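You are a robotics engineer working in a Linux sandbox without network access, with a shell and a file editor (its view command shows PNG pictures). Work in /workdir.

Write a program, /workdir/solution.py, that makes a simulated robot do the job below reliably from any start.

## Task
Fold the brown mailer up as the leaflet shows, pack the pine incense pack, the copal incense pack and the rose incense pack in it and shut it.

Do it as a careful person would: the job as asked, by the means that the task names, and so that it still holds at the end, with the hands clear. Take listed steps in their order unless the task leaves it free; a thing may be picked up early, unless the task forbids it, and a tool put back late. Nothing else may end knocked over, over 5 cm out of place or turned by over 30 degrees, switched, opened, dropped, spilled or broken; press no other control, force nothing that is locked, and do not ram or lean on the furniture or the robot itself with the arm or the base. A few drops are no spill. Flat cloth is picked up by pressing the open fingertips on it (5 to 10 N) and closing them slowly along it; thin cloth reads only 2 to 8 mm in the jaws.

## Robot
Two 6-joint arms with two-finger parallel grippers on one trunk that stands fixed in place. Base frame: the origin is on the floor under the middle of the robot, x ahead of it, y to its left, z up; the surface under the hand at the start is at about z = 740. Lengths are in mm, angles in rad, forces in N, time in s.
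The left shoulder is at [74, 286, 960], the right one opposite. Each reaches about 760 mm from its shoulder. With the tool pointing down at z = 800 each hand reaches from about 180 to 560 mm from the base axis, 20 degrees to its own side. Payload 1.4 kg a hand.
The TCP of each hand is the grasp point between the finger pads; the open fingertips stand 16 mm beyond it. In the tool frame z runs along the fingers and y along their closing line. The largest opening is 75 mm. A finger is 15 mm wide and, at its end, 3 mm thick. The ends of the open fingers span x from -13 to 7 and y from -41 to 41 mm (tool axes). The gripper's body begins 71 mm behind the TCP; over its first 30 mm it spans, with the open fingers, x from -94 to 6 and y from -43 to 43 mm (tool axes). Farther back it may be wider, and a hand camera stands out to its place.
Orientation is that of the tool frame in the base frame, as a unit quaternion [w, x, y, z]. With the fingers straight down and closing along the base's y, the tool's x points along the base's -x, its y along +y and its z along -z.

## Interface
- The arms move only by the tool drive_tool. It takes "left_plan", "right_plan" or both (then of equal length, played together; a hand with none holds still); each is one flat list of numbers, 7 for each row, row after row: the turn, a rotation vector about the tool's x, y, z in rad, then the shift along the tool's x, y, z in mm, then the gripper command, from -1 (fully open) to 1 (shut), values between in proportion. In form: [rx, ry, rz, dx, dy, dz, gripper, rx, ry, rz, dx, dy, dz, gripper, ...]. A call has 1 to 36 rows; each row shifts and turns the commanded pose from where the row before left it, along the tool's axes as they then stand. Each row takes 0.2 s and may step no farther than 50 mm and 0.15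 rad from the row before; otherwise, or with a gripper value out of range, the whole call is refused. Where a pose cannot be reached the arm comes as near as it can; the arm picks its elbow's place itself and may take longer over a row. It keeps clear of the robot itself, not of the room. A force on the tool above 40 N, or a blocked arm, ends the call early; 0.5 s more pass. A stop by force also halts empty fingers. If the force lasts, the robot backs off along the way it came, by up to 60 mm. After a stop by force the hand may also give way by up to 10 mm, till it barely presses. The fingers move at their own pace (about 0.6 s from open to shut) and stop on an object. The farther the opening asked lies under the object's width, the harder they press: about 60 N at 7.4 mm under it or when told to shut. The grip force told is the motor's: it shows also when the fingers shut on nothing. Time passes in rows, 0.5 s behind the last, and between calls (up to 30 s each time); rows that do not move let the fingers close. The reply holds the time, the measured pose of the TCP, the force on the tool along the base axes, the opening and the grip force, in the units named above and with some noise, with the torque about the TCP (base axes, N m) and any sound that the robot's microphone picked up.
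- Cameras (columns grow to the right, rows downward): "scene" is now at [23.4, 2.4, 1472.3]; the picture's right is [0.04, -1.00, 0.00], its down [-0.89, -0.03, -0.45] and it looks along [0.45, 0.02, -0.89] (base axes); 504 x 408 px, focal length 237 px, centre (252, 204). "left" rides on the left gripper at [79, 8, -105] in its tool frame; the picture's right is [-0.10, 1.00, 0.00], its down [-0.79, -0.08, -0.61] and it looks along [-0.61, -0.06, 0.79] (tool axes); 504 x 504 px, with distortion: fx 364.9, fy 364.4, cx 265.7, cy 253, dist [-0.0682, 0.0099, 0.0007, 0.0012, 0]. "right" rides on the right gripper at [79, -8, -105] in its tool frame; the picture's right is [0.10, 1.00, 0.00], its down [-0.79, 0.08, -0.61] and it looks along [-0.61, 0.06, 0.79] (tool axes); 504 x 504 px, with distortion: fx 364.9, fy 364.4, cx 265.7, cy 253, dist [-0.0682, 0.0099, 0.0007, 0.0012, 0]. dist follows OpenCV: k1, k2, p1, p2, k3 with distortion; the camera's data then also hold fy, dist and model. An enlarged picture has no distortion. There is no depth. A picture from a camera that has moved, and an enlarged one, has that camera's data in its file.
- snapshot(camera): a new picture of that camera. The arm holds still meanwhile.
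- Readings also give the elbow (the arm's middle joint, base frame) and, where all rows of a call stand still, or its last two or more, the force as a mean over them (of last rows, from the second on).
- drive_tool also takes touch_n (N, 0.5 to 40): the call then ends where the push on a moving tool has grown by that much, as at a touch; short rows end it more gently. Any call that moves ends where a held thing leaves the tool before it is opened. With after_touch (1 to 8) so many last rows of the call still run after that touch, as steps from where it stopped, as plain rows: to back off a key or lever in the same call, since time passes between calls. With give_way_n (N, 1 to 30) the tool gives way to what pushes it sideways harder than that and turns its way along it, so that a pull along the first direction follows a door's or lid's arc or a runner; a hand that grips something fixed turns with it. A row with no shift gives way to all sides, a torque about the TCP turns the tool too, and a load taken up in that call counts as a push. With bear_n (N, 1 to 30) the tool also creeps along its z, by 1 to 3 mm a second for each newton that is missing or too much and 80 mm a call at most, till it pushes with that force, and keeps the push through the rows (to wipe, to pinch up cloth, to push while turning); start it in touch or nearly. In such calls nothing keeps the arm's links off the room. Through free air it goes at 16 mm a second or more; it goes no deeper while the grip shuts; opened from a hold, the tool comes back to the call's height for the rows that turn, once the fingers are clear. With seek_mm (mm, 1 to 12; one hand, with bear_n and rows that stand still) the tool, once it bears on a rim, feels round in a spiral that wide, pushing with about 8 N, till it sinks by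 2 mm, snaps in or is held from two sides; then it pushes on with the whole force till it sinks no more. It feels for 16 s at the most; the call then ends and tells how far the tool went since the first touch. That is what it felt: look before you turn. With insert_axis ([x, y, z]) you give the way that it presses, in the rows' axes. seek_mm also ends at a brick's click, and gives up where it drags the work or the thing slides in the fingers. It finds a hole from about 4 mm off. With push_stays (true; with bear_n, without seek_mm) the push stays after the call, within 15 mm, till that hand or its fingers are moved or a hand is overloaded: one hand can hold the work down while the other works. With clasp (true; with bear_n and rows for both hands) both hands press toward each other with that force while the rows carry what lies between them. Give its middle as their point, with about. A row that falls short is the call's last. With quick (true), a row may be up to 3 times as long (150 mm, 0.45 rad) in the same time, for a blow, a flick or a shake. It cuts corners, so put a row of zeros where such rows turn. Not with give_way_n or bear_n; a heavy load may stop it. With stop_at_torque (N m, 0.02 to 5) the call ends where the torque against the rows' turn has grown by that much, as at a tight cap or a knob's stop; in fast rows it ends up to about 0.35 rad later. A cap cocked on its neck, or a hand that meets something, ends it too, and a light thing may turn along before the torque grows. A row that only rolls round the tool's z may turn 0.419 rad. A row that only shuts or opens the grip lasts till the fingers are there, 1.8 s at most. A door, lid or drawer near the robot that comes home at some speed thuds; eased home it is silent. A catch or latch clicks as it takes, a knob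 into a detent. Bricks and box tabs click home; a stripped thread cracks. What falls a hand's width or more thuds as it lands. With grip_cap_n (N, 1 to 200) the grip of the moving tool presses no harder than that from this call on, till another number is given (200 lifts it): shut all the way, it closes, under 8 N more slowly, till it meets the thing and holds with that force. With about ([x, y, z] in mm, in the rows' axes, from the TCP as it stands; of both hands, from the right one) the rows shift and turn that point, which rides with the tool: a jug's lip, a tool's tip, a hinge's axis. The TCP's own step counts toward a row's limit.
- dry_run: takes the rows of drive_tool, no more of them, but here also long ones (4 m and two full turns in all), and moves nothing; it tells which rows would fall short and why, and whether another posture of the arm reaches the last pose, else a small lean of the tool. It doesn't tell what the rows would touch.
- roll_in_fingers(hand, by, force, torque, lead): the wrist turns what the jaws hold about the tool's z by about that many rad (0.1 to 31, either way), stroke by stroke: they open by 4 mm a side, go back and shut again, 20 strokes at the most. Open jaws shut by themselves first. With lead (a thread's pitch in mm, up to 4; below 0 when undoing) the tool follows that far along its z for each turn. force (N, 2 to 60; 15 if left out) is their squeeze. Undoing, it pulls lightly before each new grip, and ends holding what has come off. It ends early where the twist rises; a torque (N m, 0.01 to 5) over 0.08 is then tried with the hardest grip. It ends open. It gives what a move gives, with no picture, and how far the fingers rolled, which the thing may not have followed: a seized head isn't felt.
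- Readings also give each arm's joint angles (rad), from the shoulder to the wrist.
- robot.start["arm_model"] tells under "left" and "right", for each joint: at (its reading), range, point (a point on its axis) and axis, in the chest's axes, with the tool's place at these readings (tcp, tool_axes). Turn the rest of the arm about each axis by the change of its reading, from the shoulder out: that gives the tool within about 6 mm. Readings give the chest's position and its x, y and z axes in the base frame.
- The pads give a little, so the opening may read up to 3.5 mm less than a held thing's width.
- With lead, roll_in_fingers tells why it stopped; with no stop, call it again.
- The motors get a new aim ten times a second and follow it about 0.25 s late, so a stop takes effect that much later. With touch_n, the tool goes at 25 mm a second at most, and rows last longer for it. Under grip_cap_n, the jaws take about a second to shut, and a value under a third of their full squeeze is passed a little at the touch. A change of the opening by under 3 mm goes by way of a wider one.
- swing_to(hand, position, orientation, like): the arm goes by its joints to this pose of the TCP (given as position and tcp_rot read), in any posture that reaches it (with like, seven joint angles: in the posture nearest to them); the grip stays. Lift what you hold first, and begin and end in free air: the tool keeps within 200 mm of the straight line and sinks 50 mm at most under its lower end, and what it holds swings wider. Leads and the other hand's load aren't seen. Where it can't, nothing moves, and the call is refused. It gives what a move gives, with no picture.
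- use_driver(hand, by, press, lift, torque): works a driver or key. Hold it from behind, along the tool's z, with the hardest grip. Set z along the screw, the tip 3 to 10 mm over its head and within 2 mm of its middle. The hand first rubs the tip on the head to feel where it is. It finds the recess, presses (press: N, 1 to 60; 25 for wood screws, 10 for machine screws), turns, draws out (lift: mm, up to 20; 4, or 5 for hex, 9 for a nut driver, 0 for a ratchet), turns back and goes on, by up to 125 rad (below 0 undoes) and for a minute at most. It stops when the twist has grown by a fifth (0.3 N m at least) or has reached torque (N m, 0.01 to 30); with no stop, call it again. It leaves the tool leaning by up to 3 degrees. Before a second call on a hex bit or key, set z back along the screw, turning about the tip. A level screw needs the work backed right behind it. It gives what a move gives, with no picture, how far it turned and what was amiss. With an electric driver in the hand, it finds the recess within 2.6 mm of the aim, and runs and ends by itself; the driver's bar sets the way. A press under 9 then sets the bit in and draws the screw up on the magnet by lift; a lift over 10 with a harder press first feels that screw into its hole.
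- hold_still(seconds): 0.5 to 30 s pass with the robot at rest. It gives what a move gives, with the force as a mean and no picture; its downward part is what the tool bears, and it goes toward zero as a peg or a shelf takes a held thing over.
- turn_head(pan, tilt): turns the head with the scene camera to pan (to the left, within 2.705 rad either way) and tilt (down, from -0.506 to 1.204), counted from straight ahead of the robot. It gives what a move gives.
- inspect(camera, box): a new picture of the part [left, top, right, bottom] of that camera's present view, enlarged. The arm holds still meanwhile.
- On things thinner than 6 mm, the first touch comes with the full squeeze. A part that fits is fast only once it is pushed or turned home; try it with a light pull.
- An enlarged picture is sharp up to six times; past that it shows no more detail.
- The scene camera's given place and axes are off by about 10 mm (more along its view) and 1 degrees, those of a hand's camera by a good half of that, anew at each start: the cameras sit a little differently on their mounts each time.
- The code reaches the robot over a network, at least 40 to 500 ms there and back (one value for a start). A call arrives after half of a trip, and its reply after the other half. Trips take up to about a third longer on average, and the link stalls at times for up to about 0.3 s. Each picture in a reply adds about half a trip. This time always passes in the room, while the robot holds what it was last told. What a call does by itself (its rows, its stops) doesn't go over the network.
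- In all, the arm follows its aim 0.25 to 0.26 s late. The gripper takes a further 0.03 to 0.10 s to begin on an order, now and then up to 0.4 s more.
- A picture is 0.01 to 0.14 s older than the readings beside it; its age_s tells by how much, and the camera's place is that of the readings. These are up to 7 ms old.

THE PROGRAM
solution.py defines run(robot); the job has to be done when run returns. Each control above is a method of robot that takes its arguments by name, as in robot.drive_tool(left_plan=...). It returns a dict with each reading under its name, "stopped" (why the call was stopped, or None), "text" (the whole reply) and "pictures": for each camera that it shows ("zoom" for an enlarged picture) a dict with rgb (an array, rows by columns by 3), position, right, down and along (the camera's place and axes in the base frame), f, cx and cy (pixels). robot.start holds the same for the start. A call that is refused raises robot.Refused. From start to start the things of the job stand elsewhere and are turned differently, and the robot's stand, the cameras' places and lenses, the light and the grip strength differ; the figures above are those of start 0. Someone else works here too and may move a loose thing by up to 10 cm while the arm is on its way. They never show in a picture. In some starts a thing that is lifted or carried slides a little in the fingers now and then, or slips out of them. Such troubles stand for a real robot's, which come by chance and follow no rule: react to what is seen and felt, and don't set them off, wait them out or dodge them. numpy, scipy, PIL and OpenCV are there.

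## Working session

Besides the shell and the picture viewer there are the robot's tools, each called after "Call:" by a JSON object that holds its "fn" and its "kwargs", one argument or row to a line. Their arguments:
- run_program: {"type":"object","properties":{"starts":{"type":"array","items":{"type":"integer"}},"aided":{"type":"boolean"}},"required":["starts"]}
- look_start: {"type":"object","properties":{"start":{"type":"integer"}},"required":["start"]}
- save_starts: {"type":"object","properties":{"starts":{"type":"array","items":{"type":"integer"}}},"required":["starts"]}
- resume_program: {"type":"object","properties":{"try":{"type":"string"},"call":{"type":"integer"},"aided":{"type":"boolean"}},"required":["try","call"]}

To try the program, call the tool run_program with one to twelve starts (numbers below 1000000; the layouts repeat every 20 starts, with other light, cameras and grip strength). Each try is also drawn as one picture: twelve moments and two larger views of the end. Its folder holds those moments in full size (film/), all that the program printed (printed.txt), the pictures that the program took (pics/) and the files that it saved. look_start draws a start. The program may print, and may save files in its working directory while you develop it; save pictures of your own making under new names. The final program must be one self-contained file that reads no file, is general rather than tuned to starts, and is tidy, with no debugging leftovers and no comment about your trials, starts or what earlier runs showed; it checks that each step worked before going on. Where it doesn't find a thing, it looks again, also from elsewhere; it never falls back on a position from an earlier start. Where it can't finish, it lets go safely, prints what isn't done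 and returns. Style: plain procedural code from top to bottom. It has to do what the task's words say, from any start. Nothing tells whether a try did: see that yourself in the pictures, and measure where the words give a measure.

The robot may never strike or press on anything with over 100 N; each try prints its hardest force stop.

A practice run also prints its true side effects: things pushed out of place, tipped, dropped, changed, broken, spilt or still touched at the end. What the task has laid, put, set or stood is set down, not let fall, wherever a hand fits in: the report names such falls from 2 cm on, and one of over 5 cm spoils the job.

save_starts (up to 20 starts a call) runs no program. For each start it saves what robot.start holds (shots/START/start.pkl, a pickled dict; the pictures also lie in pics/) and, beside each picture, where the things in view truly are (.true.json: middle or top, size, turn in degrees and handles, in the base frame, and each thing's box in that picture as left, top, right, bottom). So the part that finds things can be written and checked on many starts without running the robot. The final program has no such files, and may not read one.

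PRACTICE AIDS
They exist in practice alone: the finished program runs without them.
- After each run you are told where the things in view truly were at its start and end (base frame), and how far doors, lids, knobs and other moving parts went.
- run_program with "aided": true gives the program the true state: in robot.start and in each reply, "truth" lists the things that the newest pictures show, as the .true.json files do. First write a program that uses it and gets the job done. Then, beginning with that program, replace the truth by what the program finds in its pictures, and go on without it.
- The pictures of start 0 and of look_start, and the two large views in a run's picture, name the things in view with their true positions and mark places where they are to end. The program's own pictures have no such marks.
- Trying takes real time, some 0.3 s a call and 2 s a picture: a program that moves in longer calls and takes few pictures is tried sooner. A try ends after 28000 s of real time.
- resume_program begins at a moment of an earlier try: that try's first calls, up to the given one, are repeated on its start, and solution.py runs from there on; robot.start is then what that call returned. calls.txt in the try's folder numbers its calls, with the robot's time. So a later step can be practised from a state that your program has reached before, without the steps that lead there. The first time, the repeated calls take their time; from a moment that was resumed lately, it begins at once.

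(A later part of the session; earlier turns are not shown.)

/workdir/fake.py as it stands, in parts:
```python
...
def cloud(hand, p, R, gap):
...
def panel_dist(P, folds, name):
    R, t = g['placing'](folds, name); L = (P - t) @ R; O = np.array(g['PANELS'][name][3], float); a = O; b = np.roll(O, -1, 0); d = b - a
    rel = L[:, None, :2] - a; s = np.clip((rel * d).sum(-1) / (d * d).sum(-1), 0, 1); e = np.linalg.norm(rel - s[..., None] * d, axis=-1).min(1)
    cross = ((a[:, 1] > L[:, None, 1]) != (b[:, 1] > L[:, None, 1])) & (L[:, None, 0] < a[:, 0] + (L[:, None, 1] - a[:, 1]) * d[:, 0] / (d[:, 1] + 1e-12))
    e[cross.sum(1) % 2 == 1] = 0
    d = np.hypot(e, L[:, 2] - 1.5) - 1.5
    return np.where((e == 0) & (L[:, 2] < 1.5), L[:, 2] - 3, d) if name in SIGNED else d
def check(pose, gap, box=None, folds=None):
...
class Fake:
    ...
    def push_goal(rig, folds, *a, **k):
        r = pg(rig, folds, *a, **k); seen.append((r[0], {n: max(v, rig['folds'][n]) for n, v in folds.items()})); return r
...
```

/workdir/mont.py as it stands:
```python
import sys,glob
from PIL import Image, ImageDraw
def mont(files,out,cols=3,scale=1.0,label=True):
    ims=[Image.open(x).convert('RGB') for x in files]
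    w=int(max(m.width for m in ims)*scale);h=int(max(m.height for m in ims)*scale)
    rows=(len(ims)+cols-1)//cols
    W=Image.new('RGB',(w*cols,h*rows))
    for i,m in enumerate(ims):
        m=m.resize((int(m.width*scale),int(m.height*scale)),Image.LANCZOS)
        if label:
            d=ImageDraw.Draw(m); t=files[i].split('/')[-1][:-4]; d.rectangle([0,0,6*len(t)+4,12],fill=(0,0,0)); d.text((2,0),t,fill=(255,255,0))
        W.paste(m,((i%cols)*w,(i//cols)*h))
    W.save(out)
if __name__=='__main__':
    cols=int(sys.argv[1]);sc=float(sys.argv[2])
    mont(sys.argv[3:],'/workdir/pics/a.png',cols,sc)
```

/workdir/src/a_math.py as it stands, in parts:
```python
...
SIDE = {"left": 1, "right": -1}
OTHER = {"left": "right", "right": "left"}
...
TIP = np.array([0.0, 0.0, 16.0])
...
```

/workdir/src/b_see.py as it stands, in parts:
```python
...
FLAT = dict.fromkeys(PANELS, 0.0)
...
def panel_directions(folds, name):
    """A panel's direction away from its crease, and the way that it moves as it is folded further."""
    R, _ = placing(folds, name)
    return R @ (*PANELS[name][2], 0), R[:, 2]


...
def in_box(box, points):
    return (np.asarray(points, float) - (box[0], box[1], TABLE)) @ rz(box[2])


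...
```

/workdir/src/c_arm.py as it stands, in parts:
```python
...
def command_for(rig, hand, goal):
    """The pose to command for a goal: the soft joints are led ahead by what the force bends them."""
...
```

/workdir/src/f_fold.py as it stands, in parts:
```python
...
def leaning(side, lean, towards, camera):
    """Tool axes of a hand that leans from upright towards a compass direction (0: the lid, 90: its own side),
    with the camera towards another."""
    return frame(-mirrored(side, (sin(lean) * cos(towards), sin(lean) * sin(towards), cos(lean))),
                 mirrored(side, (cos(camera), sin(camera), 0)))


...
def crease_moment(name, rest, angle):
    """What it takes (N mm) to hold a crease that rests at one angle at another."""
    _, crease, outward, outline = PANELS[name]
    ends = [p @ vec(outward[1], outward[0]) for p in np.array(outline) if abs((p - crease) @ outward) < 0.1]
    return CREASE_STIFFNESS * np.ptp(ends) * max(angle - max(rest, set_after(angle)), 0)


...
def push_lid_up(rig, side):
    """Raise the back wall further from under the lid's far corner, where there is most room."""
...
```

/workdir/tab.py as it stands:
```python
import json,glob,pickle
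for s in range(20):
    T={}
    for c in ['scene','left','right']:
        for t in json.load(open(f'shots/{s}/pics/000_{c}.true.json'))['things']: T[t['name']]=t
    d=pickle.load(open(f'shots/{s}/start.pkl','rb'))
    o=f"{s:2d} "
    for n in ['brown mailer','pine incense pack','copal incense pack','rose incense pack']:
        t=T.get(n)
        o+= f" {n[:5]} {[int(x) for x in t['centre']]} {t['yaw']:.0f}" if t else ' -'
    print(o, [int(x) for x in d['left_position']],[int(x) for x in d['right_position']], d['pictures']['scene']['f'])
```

```bash
cd /workdir; cat fake.py; python3 tab.py; ls runs; ls start0/pics; cat shots/3/pics/*scene.true.json | head -150
```

```text
"""Offline run of solution.py against a perfect robot: reports reach, arm-arm, room and panel clearance."""
import sys, numpy as np, runpy, clr, cv2
from scipy.spatial.transform import Rotation
G = runpy.run_path('solution.py'); g = G['run'].__globals__
def capsules(hand, gap):
    s = clr.SIDE[hand]; h = gap / 2; L = []
    for k in (-1, 1):
        L += [('fs', 6, (2, k*(h+2), 14), (-2, k*(h+10), -55), 4), ('fb', 6, (-3, k*(h+2), 14), (-70, k*(h+10), -62), 4), ('rail', 6, (-44+k*34, -28, -86), (-44+k*34, 28, -86), 12)]
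    L += [('motor', 6, (-44, 0, -105), (-44, 0, -150), 28), ('stalk', 6, (-10, 0, -135), (80, 8*s, -115), 5), ('cam', 6, (80, 8*s, -115), (80, 8*s, -115), 20),
          ('j5', 3, (-40, 0, 583), (-105, 0, 583), 37), ('l4', 3, (-80, 0, 583), (-40, 0, 509), 30), ('j4', 2, (-40, -12, 509), (-40, 12, 509), 42), ('fore', 2, (-40, 0, 509), (-40, 0, 310), 35),
          ('upper', 1, (20, 0, 0), (20, 0, 264), 35)]
    return L
def cloud(hand, p, R, gap):
    P, r, N = [], [], []
    for d in np.arange(10, 88, 7.):
        th = np.interp(d, [0, 30, 65, 87], [2.5, 6.5, 25, 29])
        for x in np.linspace(6, -(6 + .84 * d), int(3 + d / 8)):
            for y in (gap / 2, gap / 2 + th):
                for k in (-1, 1): P.append((x, k * y, 16 - d)); r.append(0); N.append('finger%d' % d)
    for x in np.linspace(-90, 2, 9):
        for y in np.linspace(-39, 39, 8):
            for z in (-75, -97): P.append((x, y, z)); r.append(4); N.append('rail')
    P = list(np.array(P) @ R.T + p); C = [c for c in capsules(hand, gap) if c[0] not in ('fs', 'fb', 'rail', 'upper')]
    A, B, rr = clr.world(hand, p, R, C)
    for a, b, q, c in zip(A, B, rr, C):
        for t in np.linspace(0, 1, 6): P.append(a + (b - a) * t); r.append(q); N.append(c[0])
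    return np.array(P), np.array(r), N
SIGNED = []
def panel_dist(P, folds, name):
    R, t = g['placing'](folds, name); L = (P - t) @ R; O = np.array(g['PANELS'][name][3], float); a = O; b = np.roll(O, -1, 0); d = b - a
    rel = L[:, None, :2] - a; s = np.clip((rel * d).sum(-1) / (d * d).sum(-1), 0, 1); e = np.linalg.norm(rel - s[..., None] * d, axis=-1).min(1)
    cross = ((a[:, 1] > L[:, None, 1]) != (b[:, 1] > L[:, None, 1])) & (L[:, None, 0] < a[:, 0] + (L[:, None, 1] - a[:, 1]) * d[:, 0] / (d[:, 1] + 1e-12))
    e[cross.sum(1) % 2 == 1] = 0
    d = np.hypot(e, L[:, 2] - 1.5) - 1.5
    return np.where((e == 0) & (L[:, 2] < 1.5), L[:, 2] - 3, d) if name in SIGNED else d
def check(pose, gap, box=None, folds=None):
    W = {h: clr.world(h, *pose[h], capsules(h, gap[h])) for h in pose}; o = {}
    if len(W) == 2:
        a, b = W['left'], W['right']; d = clr.segdist(a[0], a[1], b[0], b[1]) - a[2][:, None] - b[2][None]
        i, j = np.unravel_index(d.argmin(), d.shape); N = [c[0] for c in capsules('left', 0)]
        o['arms'] = (d.min(), N[i] + '-' + N[j])
    for h in pose:
        q = clr.joints_for(h, *pose[h]); m = np.minimum(q - clr.JOINT_LOW, clr.JOINT_HIGH - q); m[2] = min(m[2], q[2] - 0.3)
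        o[h[0] + 'reach'] = (np.degrees(m.min()), 'J%d' % (m.argmin() + 1))
        P, r, N = cloud(h, *pose[h], gap[h])
        d = np.maximum(P[:, 0] - 160, P[:, 2] - 850) - r; o[h[0] + 'plate'] = (d.min(), N[d.argmin()])
        body = np.array([n[:6] != 'finger' or int(n[6:]) > 40 for n in N])
        d = np.where(body, P[:, 2] - 740 - r, 99); o[h[0] + 'table'] = (d.min(), N[d.argmin()])
        if folds is not None:
            Pb = g['in_box'](box, P); best = (99, '')
            for name in g['PANELS']:
                if name == 'floor': continue
                d = np.where(body, panel_dist(Pb, folds, name) - r, 99)
                if d.min() < best[0]: best = (d.min(), N[d.argmin()] + '/' + name)
            o[h[0] + 'panel'] = best
    return o
LIM = dict(arms=8, lreach=6, rreach=6, lplate=10, rplate=10, ltable=18, rtable=18, lpanel=4, rpanel=4)
class Fake:
    class Refused(Exception): pass
    def __init__(s):
        s.pose = {h: (g['park_pose'](h)[0] + (0, 0, 16), g['park_pose'](h)[1]) for h in clr.SIDE}; s.gap = {h: 75. for h in clr.SIDE}; s.t = 0; s.n = 0; s.rig = None
        s.start = s.reply(); s.known = []
    def reply(s):
        r = {'stopped': None, 'text': 'time', 'time': s.t}
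        for h, (p, R) in s.pose.items():
            x, y, z, w = Rotation.from_matrix(R).as_quat()
            r.update({h + '_position': p, h + '_tcp_rot': [w, x, y, z], h + '_force': [0, 0, 0], h + '_ft_torque': [0, 0, 0], h + '_opening': s.gap[h], h + '_grasp_force': 0})
        return r
    def report(s, checks):
        s.n += 1; bad = []
        for k, lim in LIM.items():
            v = min([(*c[k], i) for i, c in enumerate(checks) if k in c], default=(99,))
            if v[0] < lim: bad.append('%s %.0f %s @%d/%d' % (k, *v, len(checks)))
        if bad:
            f = sys._getframe(); L = []
            while f:
                if f.f_code.co_filename == 'solution.py' and f.f_code.co_name not in ('drive', 'settle', 'drive_held'): L.append('%s:%d' % (f.f_code.co_name, f.f_lineno))
                f = f.f_back
            print('  ??', ' '.join(L[:3]), '|', '; '.join(bad))
    def folds_at(s, plans):
        best = (6, s.rig['folds'])
        for h in plans:
            tip = s.pose[h][0] + s.pose[h][1] @ (0, 0, 16)
            for p, f in s.known:
                if np.linalg.norm(p - tip) < best[0]: best = (np.linalg.norm(p - tip), f)
        return best[1] if best[0] < 6 or not s.known else None
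    def drive_tool(s, left_plan=None, right_plan=None, **k):
        plans = {h: np.reshape(p, (-1, 7)) for h, p in (('left', left_plan), ('right', right_plan)) if p is not None}; C = []
        for i in range(len(next(iter(plans.values())))):
            for h, rows in plans.items():
                p, R = s.pose[h]; r = rows[i]; s.pose[h] = (p + R @ r[3:6], R @ clr.rot(r[:3])); s.gap[h] = (1 - r[6]) * 37.5
                if h in s.rig['shut']: s.gap[h] = 66.
                if 53.9 < s.gap[h] < 54.1: s.gap[h] = 66.
                if np.linalg.norm(r[:3]) > .15 or np.linalg.norm(r[3:6]) > 50: print('  ?? row too long', r)
            C.append(check(s.pose, s.gap, s.rig['box'], None if 66. in s.gap.values() else s.folds_at(plans))); s.t += .2
        for h in plans:
            goal = s.rig['goal'][h]
            if goal[3].any():
                o = check({h: s.command(dict(s.rig, cal={h: np.zeros(22)}), h, goal)}, s.gap)
                C[-1].update({k: (v[0], v[1] + '*') for k, v in o.items() if k[1:] in ('plate', 'reach') and v[0] < C[-1][k][0]})
        s.report(C); s.t += .7; return s.reply()
    def snapshot(s, camera): return {}
    def hold_still(s, seconds): s.t += seconds; return s.reply()
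def setup(box):
    R = Fake()
    def cached(robot):
        rig = {"robot": R, "read": R.start, "cal": {h: np.zeros(22) for h in clr.SIDE}, "goal": {}, "aim": {}, "trim": {}, "folds": dict(g['FLAT']), "shut": [], "box": np.array(box, float)}
        for h in clr.SIDE: g['restart_from_here'](rig, h, 75.)
        R.rig = rig; return rig
    none = lambda *a, **k: None
    g.update(which=lambda r: int(sys.argv[4]) if len(sys.argv) > 4 else 3, cached=cached, truth=lambda *a, **k: {}, state=none, save=none, sync=none, locate=none, PEEK=none, DEBUG=none)
    R.command = g['command_for']; g['command_for'] = lambda rig, hand, goal: (goal[0] - goal[1] @ (0, 0, 16), goal[1])
    return R
def watch(R):
    pg, rg, dh, dr = g['push_goal'], g['roll_goal'], g['drive_held'], g['drive']; seen = []
    def push_goal(rig, folds, *a, **k):
        r = pg(rig, folds, *a, **k); seen.append((r[0], {n: max(v, rig['folds'][n]) for n, v in folds.items()})); return r
    def roll_goal(*a, **k):
        r = rg(*a, **k); seen.append((r[0][0], r[1])); return r
    def drive_held(rig, speed, hand, path, **k):
        R.known = [x for x in seen if any(x[0] is p[0] for p in path)]; r = dh(rig, speed, hand, path, **k); R.known = []; return r
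    g.update(push_goal=push_goal, roll_goal=roll_goal, drive_held=drive_held)
if __name__ == '__main__':
    R = setup([float(a) for a in sys.argv[1:4]] or (365, 0, 0)); watch(R)
    G['main'](R); print('fake ok, %.0f s, %d calls' % (R.t, R.n))
 0  brown [307, -18, 741] -89 pine  [286, 317, 748] -98 copal [499, -243, 748] -89 rose  [408, -350, 748] 74 [266, 61, 997] [360, -271, 951] 237.4
 1  brown [293, 69, 741] -98 pine  [364, 391, 748] -75 copal [475, -159, 748] -84 rose  [424, -254, 748] 80 [307, 133, 951] [323, -83, 951] 261.8
 2  brown [278, -76, 741] -118 pine  [237, 232, 748] -112 copal [495, -312, 748] 92 rose  [464, -369, 748] -91 [270, 46, 993] [345, -295, 951] 208.5
 3  brown [362, -10, 741] -93 pine  [450, 313, 748] -72 copal [530, -226, 748] -79 rose  [392, -311, 748] -89 [346, 493, 949] [375, -245, 951] 194.7
 4  brown [353, -4, 741] -89 pine  [460, 311, 748] -107 copal [556, -210, 748] -102 rose  [509, -299, 748] 102 [255, 94, 1019] [309, -546, 951] 218.0
 5  brown [337, 71, 741] -64 pine  [410, 349, 748] -62 copal [548, -174, 748] -74 rose  [443, -265, 748] -85 [339, 200, 951] [314, -108, 951] 232.9
 6  brown [357, 61, 741] -95 pine  [392, 395, 748] -60 copal [500, -152, 748] -90 rose  [519, -214, 748] -89 [343, 198, 951] [346, -501, 951] 243.5
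 7  brown [365, 4, 741] -93 pine  [396, 336, 748] -79 copal [611, -210, 748] -64 rose  [531, -310, 748] 91 [253, 99, 1014] [251, -476, 1012] 210.4
 8  brown [307, 23, 741] -80 pine  [469, 274, 748] -106 copal [509, -173, 748] -78 rose  [535, -290, 748] 65 [301, 146, 1006] [306, -131, 951] 243.0
 9  brown [303, -95, 741] -90 pine  [250, 259, 748] -83 copal [486, -298, 748] -96 rose  [450, -368, 748] -91 [271, 32, 951] [316, -236, 951] 253.9
10  brown [315, -61, 741] -88 pine  [275, 279, 748] -88 copal [514, -308, 748] -92 rose  [418, -365, 748] -91 [269, 48, 981] [320, -276, 1015] 195.7
11  brown [309, 12, 741] -75 pine  [444, 289, 748] -70 copal [556, -207, 748] -87 rose  [500, -268, 748] -91 [248, 112, 1022] [252, -475, 975] 193.0
12  brown [238, -99, 741] -86 pine  [351, 266, 748] -86 copal [463, -284, 748] -71 rose  [450, -368, 748] -91 [272, 25, 952] [316, -317, 1021] 230.0
13  brown [332, -113, 741] -110 pine  [321, 211, 748] -79 copal [483, -364, 748] -94 rose  [507, -431, 748] 93 [271, -6, 978] [378, -320, 951] 254.2
14  brown [305, 37, 741] -86 pine  [347, 356, 748] -111 copal [481, -186, 748] -91 rose  [399, -271, 748] -93 [299, 143, 998] [309, -121, 951] 204.7
15  brown [265, -24, 741] -95 pine  [282, 323, 748] -89 copal [509, -244, 748] -74 rose  [450, -318, 748] -91 [261, 75, 1017] [324, -223, 951] 227.5
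16  brown [318, -62, 741] -79 pine  [409, 241, 748] -53 copal [547, -207, 748] -81 rose  [613, -298, 748] 102 [267, 52, 951] [230, -495, 1002] 205.0
17  brown [315, -191, 741] -76 pine  [414, 185, 748] -110 copal [526, -356, 748] -90 rose  [563, -463, 748] 71 [272, 9, 952] [289, -358, 1023] 226.9
18  brown [314, 29, 741] -79 pine  [361, 328, 748] -89 copal [570, -182, 748] -103 rose  [576, -272, 748] 101 [256, 89, 1001] [260, -467, 1002] 236.3
19  brown [312, -91, 741] -89 pine  [390, 238, 748] -112 copal [543, -291, 748] -92 rose  [519, -360, 748] -81 [273, 22, 952] [293, -263, 1006] 219.6
002_start1
003_start3
004_start3
005_start3
006_start0
006_start3
007_start0
007_start3
008_start3
009_start3
010_start3
011_start3
012_start3
013_start3
014_start3
015_start3
016_start3
017_start3
018_start3
019_start3
020_start3
021_start3
022_start3
023_start3
024_start3
025_start3
026_start3
027_start3
028_start3
029_start3
030_start3
031_start1
031_start12
031_start13
031_start14
031_start17
031_start2
031_start3
031_start4
031_start5
031_start6
031_start7
031_start9
032_start3
032_start4
032_start7
033_start3
033_start4
034_start3
034_start4
034_start7
035_start3
035_start4
035_start6
035_start7
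036_start3
036_start4
036_start7
000_left.json
000_left.png
000_right.json
000_right.png
000_scene.json
000_scene.png
{"time_s": 0.0, "things": [{"name": "brown mailer", "centre": [362.0, -10.0, 741.0], "size": [226.0, 95.0, 3.0], "yaw": -93.0, "tilt": 0, "foot_top_z": [740.0, 743.0], "box": [222, 212, 277, 234]}, {"name": "pine incense pack", "centre": [450.0, 313.0, 748.0], "size": [36.0, 172.0, 16.0], "yaw": -72.0, "tilt": 0, "foot_top_z": [740.0, 756.0], "box": [169, 187, 184, 222]}, {"name": "brown mailer inside", "top": [366.0, -10.0, 743.0], "size": [182.0, 68.0], "yaw": -93.0}, {"name": "copal incense pack", "centre": [530.0, -226.0, 748.0], "size": [36.0, 172.0, 16.0], "yaw": -79.0, "tilt": 0, "foot_top_z": [740.0, 756.0], "box": [287, 174, 307, 205]}, {"name": "rose incense pack", "centre": [392.0, -311.0, 748.0], "size": [36.0, 172.0, 16.0], "yaw": -89.0, "tilt": 0, "foot_top_z": [740.0, 756.0], "box": [313, 197, 330, 235]}, {"name": "brown mailer right inner wall", "centre": [352.0, -236.0, 741.0], "handles": [[350.0, -263.0, 741.0]], "moves": "turns", "axis": [-1.0, 0.05, 0.0], "pivot": [353.0, -201.0, 741.0], "now": -0.0, "shut_open": [90.0, 0.0], "box": [295, 215, 313, 235]}, {"name": "brown mailer right wall top", "centre": [353.0, -198.0, 741.0], "moves": "turns", "axis": [-1.0, 0.05, 0.0], "pivot": [353.0, -194.0, 741.0], "now": -0.0, "shut_open": [90.0, 0.0]}, {"name": "brown mailer right outer wall", "centre": [355.0, -159.0, 741.0], "moves": "turns", "axis": [-1.0, 0.05, 0.0], "pivot": [357.0, -123.0, 741.0], "now": -0.0, "shut_open": [90.0, 0.0], "box": [277, 213, 295, 236]}, {"name": "brown mailer right back ear", "centre": [437.0, -145.0, 741.0], "handles": [[433.0, -159.0, 741.0]], "moves": "turns", "axis": [-1.0, 0.05, 0.0], "pivot": [440.0, -124.0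, 741.0], "now": 0.0, "shut_open": [90.0, 0.0], "box": [276, 200, 286, 213]}, {"name": "brown mailer right front ear", "centre": [275.0, -137.0, 741.0], "handles": [[277.0, -152.0, 741.0]], "moves": "turns", "axis": [-1.0, 0.05, 0.0], "pivot": [273.0, -116.0, 741.0], "now": -0.0, "shut_open": [90.0, 0.0], "box": [277, 235, 288, 251]}, {"name": "brown mailer right lid wing", "centre": [519.0, -145.0, 741.0], "handles": [[525.0, -174.0, 741.0]], "moves": "turns", "axis": [-1.0, 0.05, 0.0], "pivot": [520.0, -120.0, 741.0], "now": 0.0, "shut_open": [90.0, 0.0], "box": [273, 184, 287, 199]}, {"name": "mould wall", "centre": [377.0, -455.0, 763.0], "size": [180.0, 4.0, 30.0], "yaw": -90.0, "tilt": 0, "foot_top_z": [748.0, 778.0], "box": [334, 215, 379, 219]}, {"name": "blue t-shirt", "centre": [489.0, 640.0, 742.0], "corners": [[229.0, 822.0, 742.0], [229.0, 458.0, 743.0], [616.0, 365.0, 743.0], [616.0, 915.0, 743.0]], "top_z": 747.0, "own_corners": [[229.0, 822.0, 742.0], [229.0, 458.0, 743.0], [616.0, 365.0, 743.0], [616.0, 915.0, 743.0]], "lies_open": 1.0, "neck": [713.0, 640.0, 742.0], "box": [60, 157, 173, 256]}, {"name": "mould wall", "centre": [346.0, -455.0, 763.0], "size": [180.0, 4.0, 30.0], "yaw": -90.0, "tilt": 0, "foot_top_z": [748.0, 778.0], "box": [336, 221, 381, 226]}, {"name": "mould wall", "centre": [408.0, -455.0, 763.0], "size": [180.0, 4.0, 30.0], "yaw": -90.0, "tilt": 0, "foot_top_z": [748.0, 778.0], "box": [332, 208, 377, 212]}, {"name": "mould wall", "centre": [315.0, -455.0, 763.0], "size": [180.0, 4.0, 30.0], "yaw": -90.0, "tilt": 0, "foot_top_z": [748.0, 778.0], "box": [337, 229, 380, 233]}]}
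```

View /workdir/start0/pics/000_scene.png

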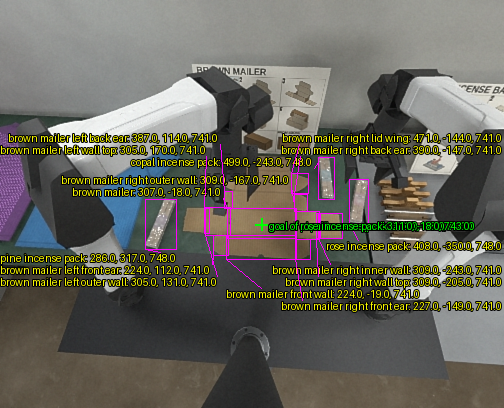

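```bash
cd /workdir
ls pics | head -80; ls runs/036_start3 runs/036_start3/pics runs/036_start3/film; cat runs/036_start3/printed.txt | head -70
```

```text
a.png
all_scene.png
b.png
f00.png
f05.png
f10.png
f15.png
f20.png
f25.png
f30.png
f35.png
f40.png
f45.png
rect.png
s1.png
s2.png
s3.png
s4.png
t0.png
t1.png
t2.png
t3.png
t4.png
t5.png
t6.png
t7.png
runs/036_start3:
calls.txt
film
film.png
pics
printed.txt
solution.py
true.pkl

runs/036_start3/film:
00_0s.png
01_13s.png
02_30s.png
03_44s.png
04_56s.png
05_80s.png
06_92s.png
07_116s.png
08_130s.png
09_146s.png
10_172s.png
11_188s.png

runs/036_start3/pics:
000_left.json
000_left.png
000_right.json
000_right.png
000_scene.json
000_scene.png
013_zoom.json
013_zoom.png
018_zoom.json
018_zoom.png
019_zoom.json
019_zoom.png
036_zoom.json
036_zoom.png
050_zoom.json
050_zoom.png
053_zoom.json
053_zoom.png
062_zoom.json
062_zoom.png
066_zoom.json
066_zoom.png
071_zoom.json
071_zoom.png
074_zoom.json
074_zoom.png
078_zoom.json
078_zoom.png
079_zoom.json
079_zoom.png
090_zoom.json
090_zoom.png
095_zoom.json
095_zoom.png
096_zoom.json
096_zoom.png
108_zoom.json
108_zoom.png
111_zoom.json
111_zoom.png
118_zoom.json
118_zoom.png
122_zoom.json
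122_zoom.png
125_zoom.json
125_zoom.png
126_zoom.json
126_zoom.png
136_zoom.json
136_zoom.png
139_zoom.json
139_zoom.png
142_zoom.json
142_zoom.png
   pinch gaps [71.8, 71.6, 71.0, 68.3]
      peek | Ri=51.3 Rt=1.0 | 361 -12 742 yaw -92 tilt 0
strip 24s | Ri=22.2 Rt=-0.9 | 361 -11 742 yaw -93 tilt 0
   locate [-1.6  0.1  0.1] 251 113
   pinch gaps [70.2, 69.9, 60.2, 14.6]
      peek | B=3.0 Ri=22.2 | 361 -11 741 yaw -93 tilt 0
   pinch gaps [71.3, 71.3, 66.4, 66.2]
      peek | B=60.6 LID=-0.9 Rbe=-2.4 Ri=22.2 | 362 -12 741 yaw -93 tilt 0
liftB 75s | B=23.6 Lo=0.7 Ri=22.1 | 362 -12 741 yaw -92 tilt 0
   !! the left forearm leant on something, up to 5 N
   push back short 16.3 miss [-15.6   4.2  12.1] [10.4, 0.3, -4.3] [-3.1  0.1 -1.8]
   !! the left forearm leant on something, up to 6 N
   push back short 14.2 miss [-13.5   4.   12.2] [10.1, -2.2, -2.0] [-6.1  0.2 -1.7]
   !! the left forearm leant on something, up to 6 N
   push back short 10.8 miss [-10.    4.4  12.8] [9.2, -3.5, -0.9] [-9.1  0.3 -1.5]
   !! the left forearm leant on something, up to 7 N
      peek | B=87.9 Lo=0.7 Rw=10.5 TUCK=-14.6 | 360 -13 741 yaw -94 tilt 0
   !! the left forearm leant on something, up to 7 N
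lidup 92s | B=41.1 Lo=0.7 LID=0.9 Rw=1.2 | 360 -13 741 yaw -94 tilt 0
   push back short -1.9 miss [-8.1  9.7 18.8] [8.6, -3.7, 2.6] [-6.5  0.2 -9.4]
      peek | B=131.0 LID=-8.9 Ri=22.0 Rw=-42.6 | 364 -11 741 yaw -92 tilt 0
pushB 103s | B=62.3 Rbe=1.3 Ri=22.0 Rw=-19.1 | 364 -11 741 yaw -92 tilt 0
B 109s | Ri=22.0 | 364 -11 741 yaw -92 tilt 0
   locate [ 2.  -0.   0.9] 222 119
   pinch gaps [66.2, 65.9, 65.9, 65.9]
      peek | B=58.3 F=41.5 Rbe=1.3 Ri=22.0 Rw=-19.1 | 361 -11 741 yaw -92 tilt 0
liftF 134s | Ri=22.0 | 361 -11 741 yaw -92 tilt 0
   locate [-3.2 -0.4 -0.2] 206 112
   push front short -20.3 miss [-19.3   0.6  -6.5] [-5.2, 0.3, -1.4] [10.  -0.2 -0.9]
      peek | B=58.2 F=89.9 Rbe=1.3 | 361 -11 741 yaw -92 tilt 0
pushF 153s | B=58.2 F=43.5 Rbe=1.3 | 361 -11 741 yaw -92 tilt 0
   push front short 1.0 miss [ 7.1  5.  10.6] [-6.8, 5.2, 9.4] [  9.7  -0.2 -14.1]
      peek | B=58.2 F=116.8 Rbe=1.2 | 361 -11 741 yaw -92 tilt 0
pushF 163s | B=58.2 F=61.8 Rbe=1.2 | 361 -12 741 yaw -92 tilt 0
F 169s | Ri=21.9 | 361 -12 741 yaw -92 tilt 0
   locate [ 0.1 -0.1  0. ] 207 65
   push right back ear short 1.0 miss [-24.5  11.    5.8] [-0.5, -3.9, 0.4] [ 5.3  4.8 -3.2]
      peek | B=81.1 F=61.8 LID=-1.1 Rbe=7.9 Ri=21.9 Rw=-28.3 | 361 -12 741 yaw -92 tilt 0
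earB 185s | B=62.0 F=61.7 LID=-1.1 Rbe=6.5 Ri=21.9 Rw=-20.3 | 360 -12 741 yaw -92 tilt 0
   !! right hand out of reach, approached as far as the arm can: row 1 (row 1: the arm would meet the robot's body; short by 20.0 mm and 0.0 rad)
 left aim [ 0. 35.  6.] at [-5.6 42.2 -0.6] F [-0.6, 1.3, 27.9] gap 0.0  
 right aim [ -96.1 -179.4   94.6] at [ -96.1 -179.4   94.6] F [0.0, -1.3, 1.2] gap 0.0  
abort 188s | B=62.0 F=61.6 LID=-1.1 Ri=21.9 | 360 -12 741 yaw -92 tilt 0
EXC Failed('drive') [('main', 1128), ('push_ear', 981), ('drive', 1085)]
```

```bash
cd /workdir; python3 mont.py 2 1.0 runs/036_start3/pics/126_zoom.png runs/036_start3/pics/136_zoom.png runs/036_start3/film/10_172s.png runs/036_start3/film/11_188s.png; cat clr.py | head -40; cat hs.py
```

```text
import pickle, numpy as np
exec(open('src/a_math.py').read())
def segdist(A0,A1,B0,B1):
    # all pairs
    d1=(A1-A0)[:,None]; d2=(B1-B0)[None]; r=A0[:,None]-B0[None]
    a=(d1*d1).sum(-1)+1e-9; e=(d2*d2).sum(-1)+1e-9; f=(d2*r).sum(-1); c=(d1*r).sum(-1); b=(d1*d2).sum(-1)
    s=np.clip((b*f-c*e)/(a*e-b*b+1e-6),0,1); t=np.clip((b*s+f)/e,0,1); s=np.clip((b*t-c)/a,0,1)
    return np.linalg.norm(r+d1*s[...,None]-d2*t[...,None],axis=-1)
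# name, link(5=tool frame), a, b, r
def caps(hand,gap):
    s=SIDE[hand]; g=gap/2
    L=[]
    for k in(-1,1):
        L+=[('fs',6,(2,k*(g+2),14),(-2,k*(g+10),-55),5),('fb',6,(-3,k*(g+2),14),(-70,k*(g+10),-62),6),('fbase',6,(-10,k*(g+14),-65),(-78,k*(g+14),-65),14)]
    L+=[('rail1',6,(-8,-30,-86),(-8,30,-86),15),('rail2',6,(-80,-30,-86),(-80,30,-86),15),('motor',6,(-44,0,-105),(-44,0,-150),30),
        ('stalk',6,(-10,0,-130),(80,8*s,-118),8),('cam',6,(85,8*s,-113),(85,8*s,-113),18),
        ('j5',3,(-10,0,583),(-90,0,583),32),('l4',3,(-80,0,583),(-40,0,509),28),('j4',2,(-40,-25,509),(-40,25,509),32),('fore',2,(-40,0,509),(-40,0,310),28),
        ('j3',1,(20,-30,264),(20,30,264),38),('upper',1,(20,0,0),(20,0,264),32)]
    return L
def world(hand,p,R,L):
    links=links_at(hand,joints_for(hand,p,R))+[(R,p)]
    A=np.array([links[l][1]+links[l][0]@a for _,l,a,b,r in L]);B=np.array([links[l][1]+links[l][0]@b for _,l,a,b,r in L])
    return A,B,np.array([c[4] for c in L],float)
if __name__=='__main__':
    D=[d for d in pickle.load(open('runs/013_start3/clear.pkl','rb')) if 'other arm' in d[5]]
    import collections
    out=collections.defaultdict(list)
    for pl,Rl,pr,Rr,g,_ in D:
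        La,Lb=caps('left',g),caps('right',g)
        a=world('left',pl,Rl,La);b=world('right',pr,Rr,Lb)
        d=segdist(a[0],a[1],b[0],b[1])-a[2][:,None]-b[2][None]
        i,j=np.unravel_index(d.argmin(),d.shape)
        out[tuple(sorted((La[i][0],Lb[j][0])))].append(round(d.min()))
    for k,v in sorted(out.items(),key=lambda kv:-len(kv[1])): print(k,sorted(v))
import numpy as np, fake, sys
from fake import g, check
globals().update({k:v for k,v in g.items() if not k.startswith('__') and k not in ('check',)})
def score(box, pt, R, fl, others=(), hand='left', push=(0,0,0)):
    rig={'box':box,'cal':{hand:np.zeros(22)}}
    goal=box_goal(rig,(*pt,6),R,0.,vec(push[0],push[1],-26)); pose=(goal[0]-goal[1]@TIP,goal[1]); h=hand[0]
    c=check({hand:command_for(rig,hand,goal)},{hand:0}); o={'plate':c[h+'plate'][0]-8,'reach':c[h+'reach'][0],'panel':99,'arms':99}
    for i,f in enumerate(fl):
        P={hand:pose}; gp={hand:0}
        if others: P[OTHER[hand]]=(others[i][0]-others[i][1]@TIP,others[i][1]); gp[OTHER[hand]]=others[i][2]
        c=check(P,gp,box,f); o['panel']=min(o['panel'],c[h+'panel'][0]); o['reach']=min(o['reach'],c[h+'reach'][0]); o['table']=c[h+'table'][0]-12
        if others: o['arms']=min(o['arms'],c['arms'][0]-4)
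    return o
def search(box, lo, hi, fl, others=(), n=500, **k):
    rng=np.random.default_rng(0); best=[]
    def ev(x):
        o=score(box,x[:2],leaning('left',*x[2:]),fl,others,**k); return min(o.values()),x,o
    best=sorted([ev(rng.uniform(lo,hi)) for _ in range(n)],key=lambda t:-t[0])[:4]
    for b in best:
        for i in range(120):
            c=ev(np.clip(b[1]+rng.normal(0,1,5)*(np.array(hi)-lo)*0.06*(1-i/130),lo,hi))
            if c[0]>b[0]: b=c
        print('%.0f'%b[0],np.round(b[1]),{k:round(v) for k,v in b[2].items()})
if __name__=='__main__':
    box=vec(358,0,0); f=dict(FLAT,**{'left inner':20,'right inner':20})
    fake.SIGNED[:]=['back','lid','tuck','left wing','left back ear','right wing','right back ear']
    for bx in (358,385):
        box=vec(bx,0,0)
        print('B',bx); search(box,(-22,-25,25,80,-20),(5,45,68,220,200),[dict(f,back=a) for a in (126,)],n=300)
```

View /workdir/pics/a.png

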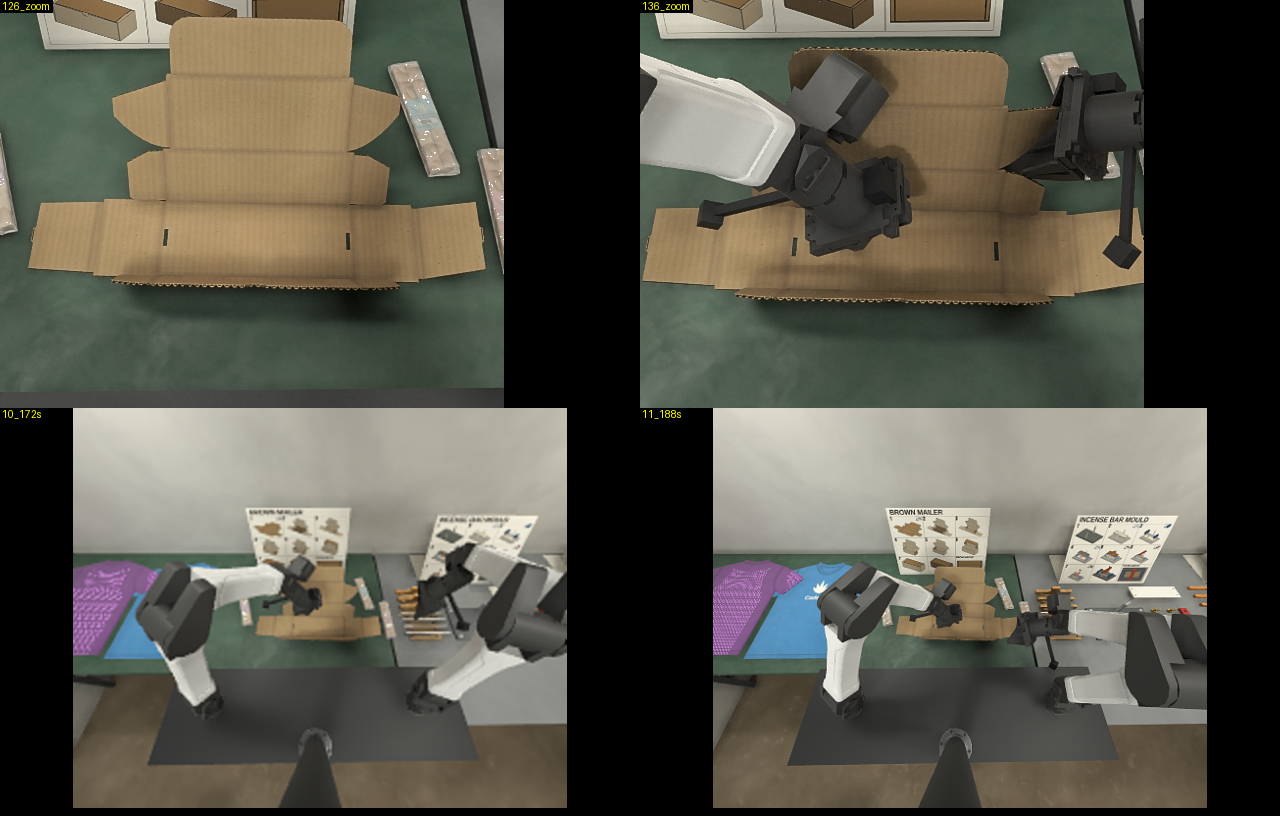

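```bash
cd /workdir
cat > ps.py <<'E'
"""random search for a pusher's attitude: goals(x) -> [(goal, folds)]"""
import numpy as np, fake, sys
from fake import g, check, cloud, panel_dist
globals().update({k:v for k,v in g.items() if not k.startswith('__') and k not in ('check',)})
def rig_at(box, **folds):
    return {'box':np.array(box,float),'cal':{h:np.zeros(22) for h in SIDE},'folds':dict(FLAT,**{k.replace('_',' '):v for k,v in folds.items()})}
def rate(rig, hand, items, avoid, other=None, low=0):
    o={'plate':99,'reach':99,'table':99,'avoid':99,'arms':99,'pack':99}; h=hand[0]
    for goal,folds in items:
        pose=(goal[0]-goal[1]@TIP,goal[1]); P={hand:pose}; gp={hand:goal[2]}
        if other: P[OTHER[hand]]=(other[0]-other[1]@TIP,other[1]); gp[OTHER[hand]]=other[2]
        c=check(P,gp); c2=check({hand:command_for(rig,hand,goal)},gp) if goal[3].any() else c
        o['plate']=min(o['plate'],c[h+'plate'][0]-8,c2[h+'plate'][0]-8); o['reach']=min(o['reach'],2*c[h+'reach'][0],2*c2[h+'reach'][0])
        if other: o['arms']=min(o['arms'],c['arms'][0]-4)
        X,r,N=cloud(hand,*pose,goal[2]); Xb=in_box(rig['box'],X); far=np.array([n[:6]!='finger' or int(n[6:])>30 for n in N])
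        o['table']=min(o['table'],(Xb[:,2]-r)[far].min()-4)
        o['pack']=min(o['pack'],np.maximum(Xb[:,2]-r-18,172-abs(Xb[:,1])-r).min())
        for name in avoid: o['avoid']=min(o['avoid'],(panel_dist(Xb,folds,name)-r).min())
    return o
def search(f, lo, hi, n=150, top=3, steps=70):
    rng=np.random.default_rng(0)
    def ev(x):
        o=f(x); return min(o.values()),x,o
    for b in sorted([ev(rng.uniform(lo,hi)) for _ in range(n)],key=lambda t:-t[0])[:top]:
        for i in range(steps):
            c=ev(np.clip(b[1]+rng.normal(0,1,len(lo))*(np.array(hi)-lo)*0.08*(1-i/(steps+10)),lo,hi))
            if c[0]>b[0]: b=c
        print('%.0f'%b[0],np.round(b[1]),{k:round(v) for k,v in b[2].items()})
E
cat > t.py <<'E'
from ps import *
side='right'
for wall,end in (('front',-1),('back',1)):
  for ang in (40,62):
    rig=rig_at((360,0,0),front=ang,back=ang,right_inner=21)
    name='right %s ear'%wall
    def f(x):
        R=leaning(side,*x[:3]); items=[]
        for e in (-12,30,70,115):
            folds=dict(rig['folds'],**{name:e})
            items.append((push_goal(rig,folds,name,(end*(47.5+x[3]),-153),R,crease_moment(name,0,e),30,(16,45)),folds))
        o=rate(rig,side,items,['right wing','lid','right inner','right outer'] if end>0 else ['right inner','right outer'])
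        # steepness of finger relative to the flat ear
        n=panel_directions(rig['folds'],name)[1]; o['ride']=(52-np.degrees(np.arcsin(-R[:,2]@n)))
        o['thin']=60*(0.75-abs(R[:,0]@panel_directions(dict(rig['folds'],**{name:45}),name)[1]))
        return o
    print(wall,ang); search(f,(25,60,100,32),(75,140,250,46),n=80,top=2,steps=50)
E
time python3 t.py
```

```text
front 40
8 [ 35.  79. 181.  41.] {'plate': 11, 'reach': 79, 'table': 23, 'avoid': 26, 'arms': 99, 'pack': 8, 'ride': 8, 'thin': 19}
4 [ 25. 128. 245.  46.] {'plate': 4, 'reach': 24, 'table': 28, 'avoid': 45, 'arms': 99, 'pack': 4, 'ride': 20, 'thin': 16}
front 62
18 [ 25. 132. 242.  46.] {'plate': 19, 'reach': 29, 'table': 47, 'avoid': 49, 'arms': 99, 'pack': 18, 'ride': 42, 'thin': 26}
17 [ 26.  69. 192.  42.] {'plate': 23, 'reach': 92, 'table': 42, 'avoid': 38, 'arms': 99, 'pack': 17, 'ride': 18, 'thin': 18}
back 40
7 [ 42. 109. 142.  39.] {'plate': 99, 'reach': 99, 'table': 21, 'avoid': 7, 'arms': 99, 'pack': 7, 'ride': 7, 'thin': 37}
8 [ 40. 104. 188.  45.] {'plate': 99, 'reach': 95, 'table': 26, 'avoid': 9, 'arms': 99, 'pack': 8, 'ride': 9, 'thin': 12}
back 62
12 [ 50. 114. 166.  37.] {'plate': 99, 'reach': 87, 'table': 31, 'avoid': 12, 'arms': 99, 'pack': 12, 'ride': 17, 'thin': 13}
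15 [ 57. 116. 157.  46.] {'plate': 99, 'reach': 77, 'table': 36, 'avoid': 15, 'arms': 99, 'pack': 16, 'ride': 16, 'thin': 16}
real	0m18.702s
user	0m18.225s
sys	0m0.214s
```

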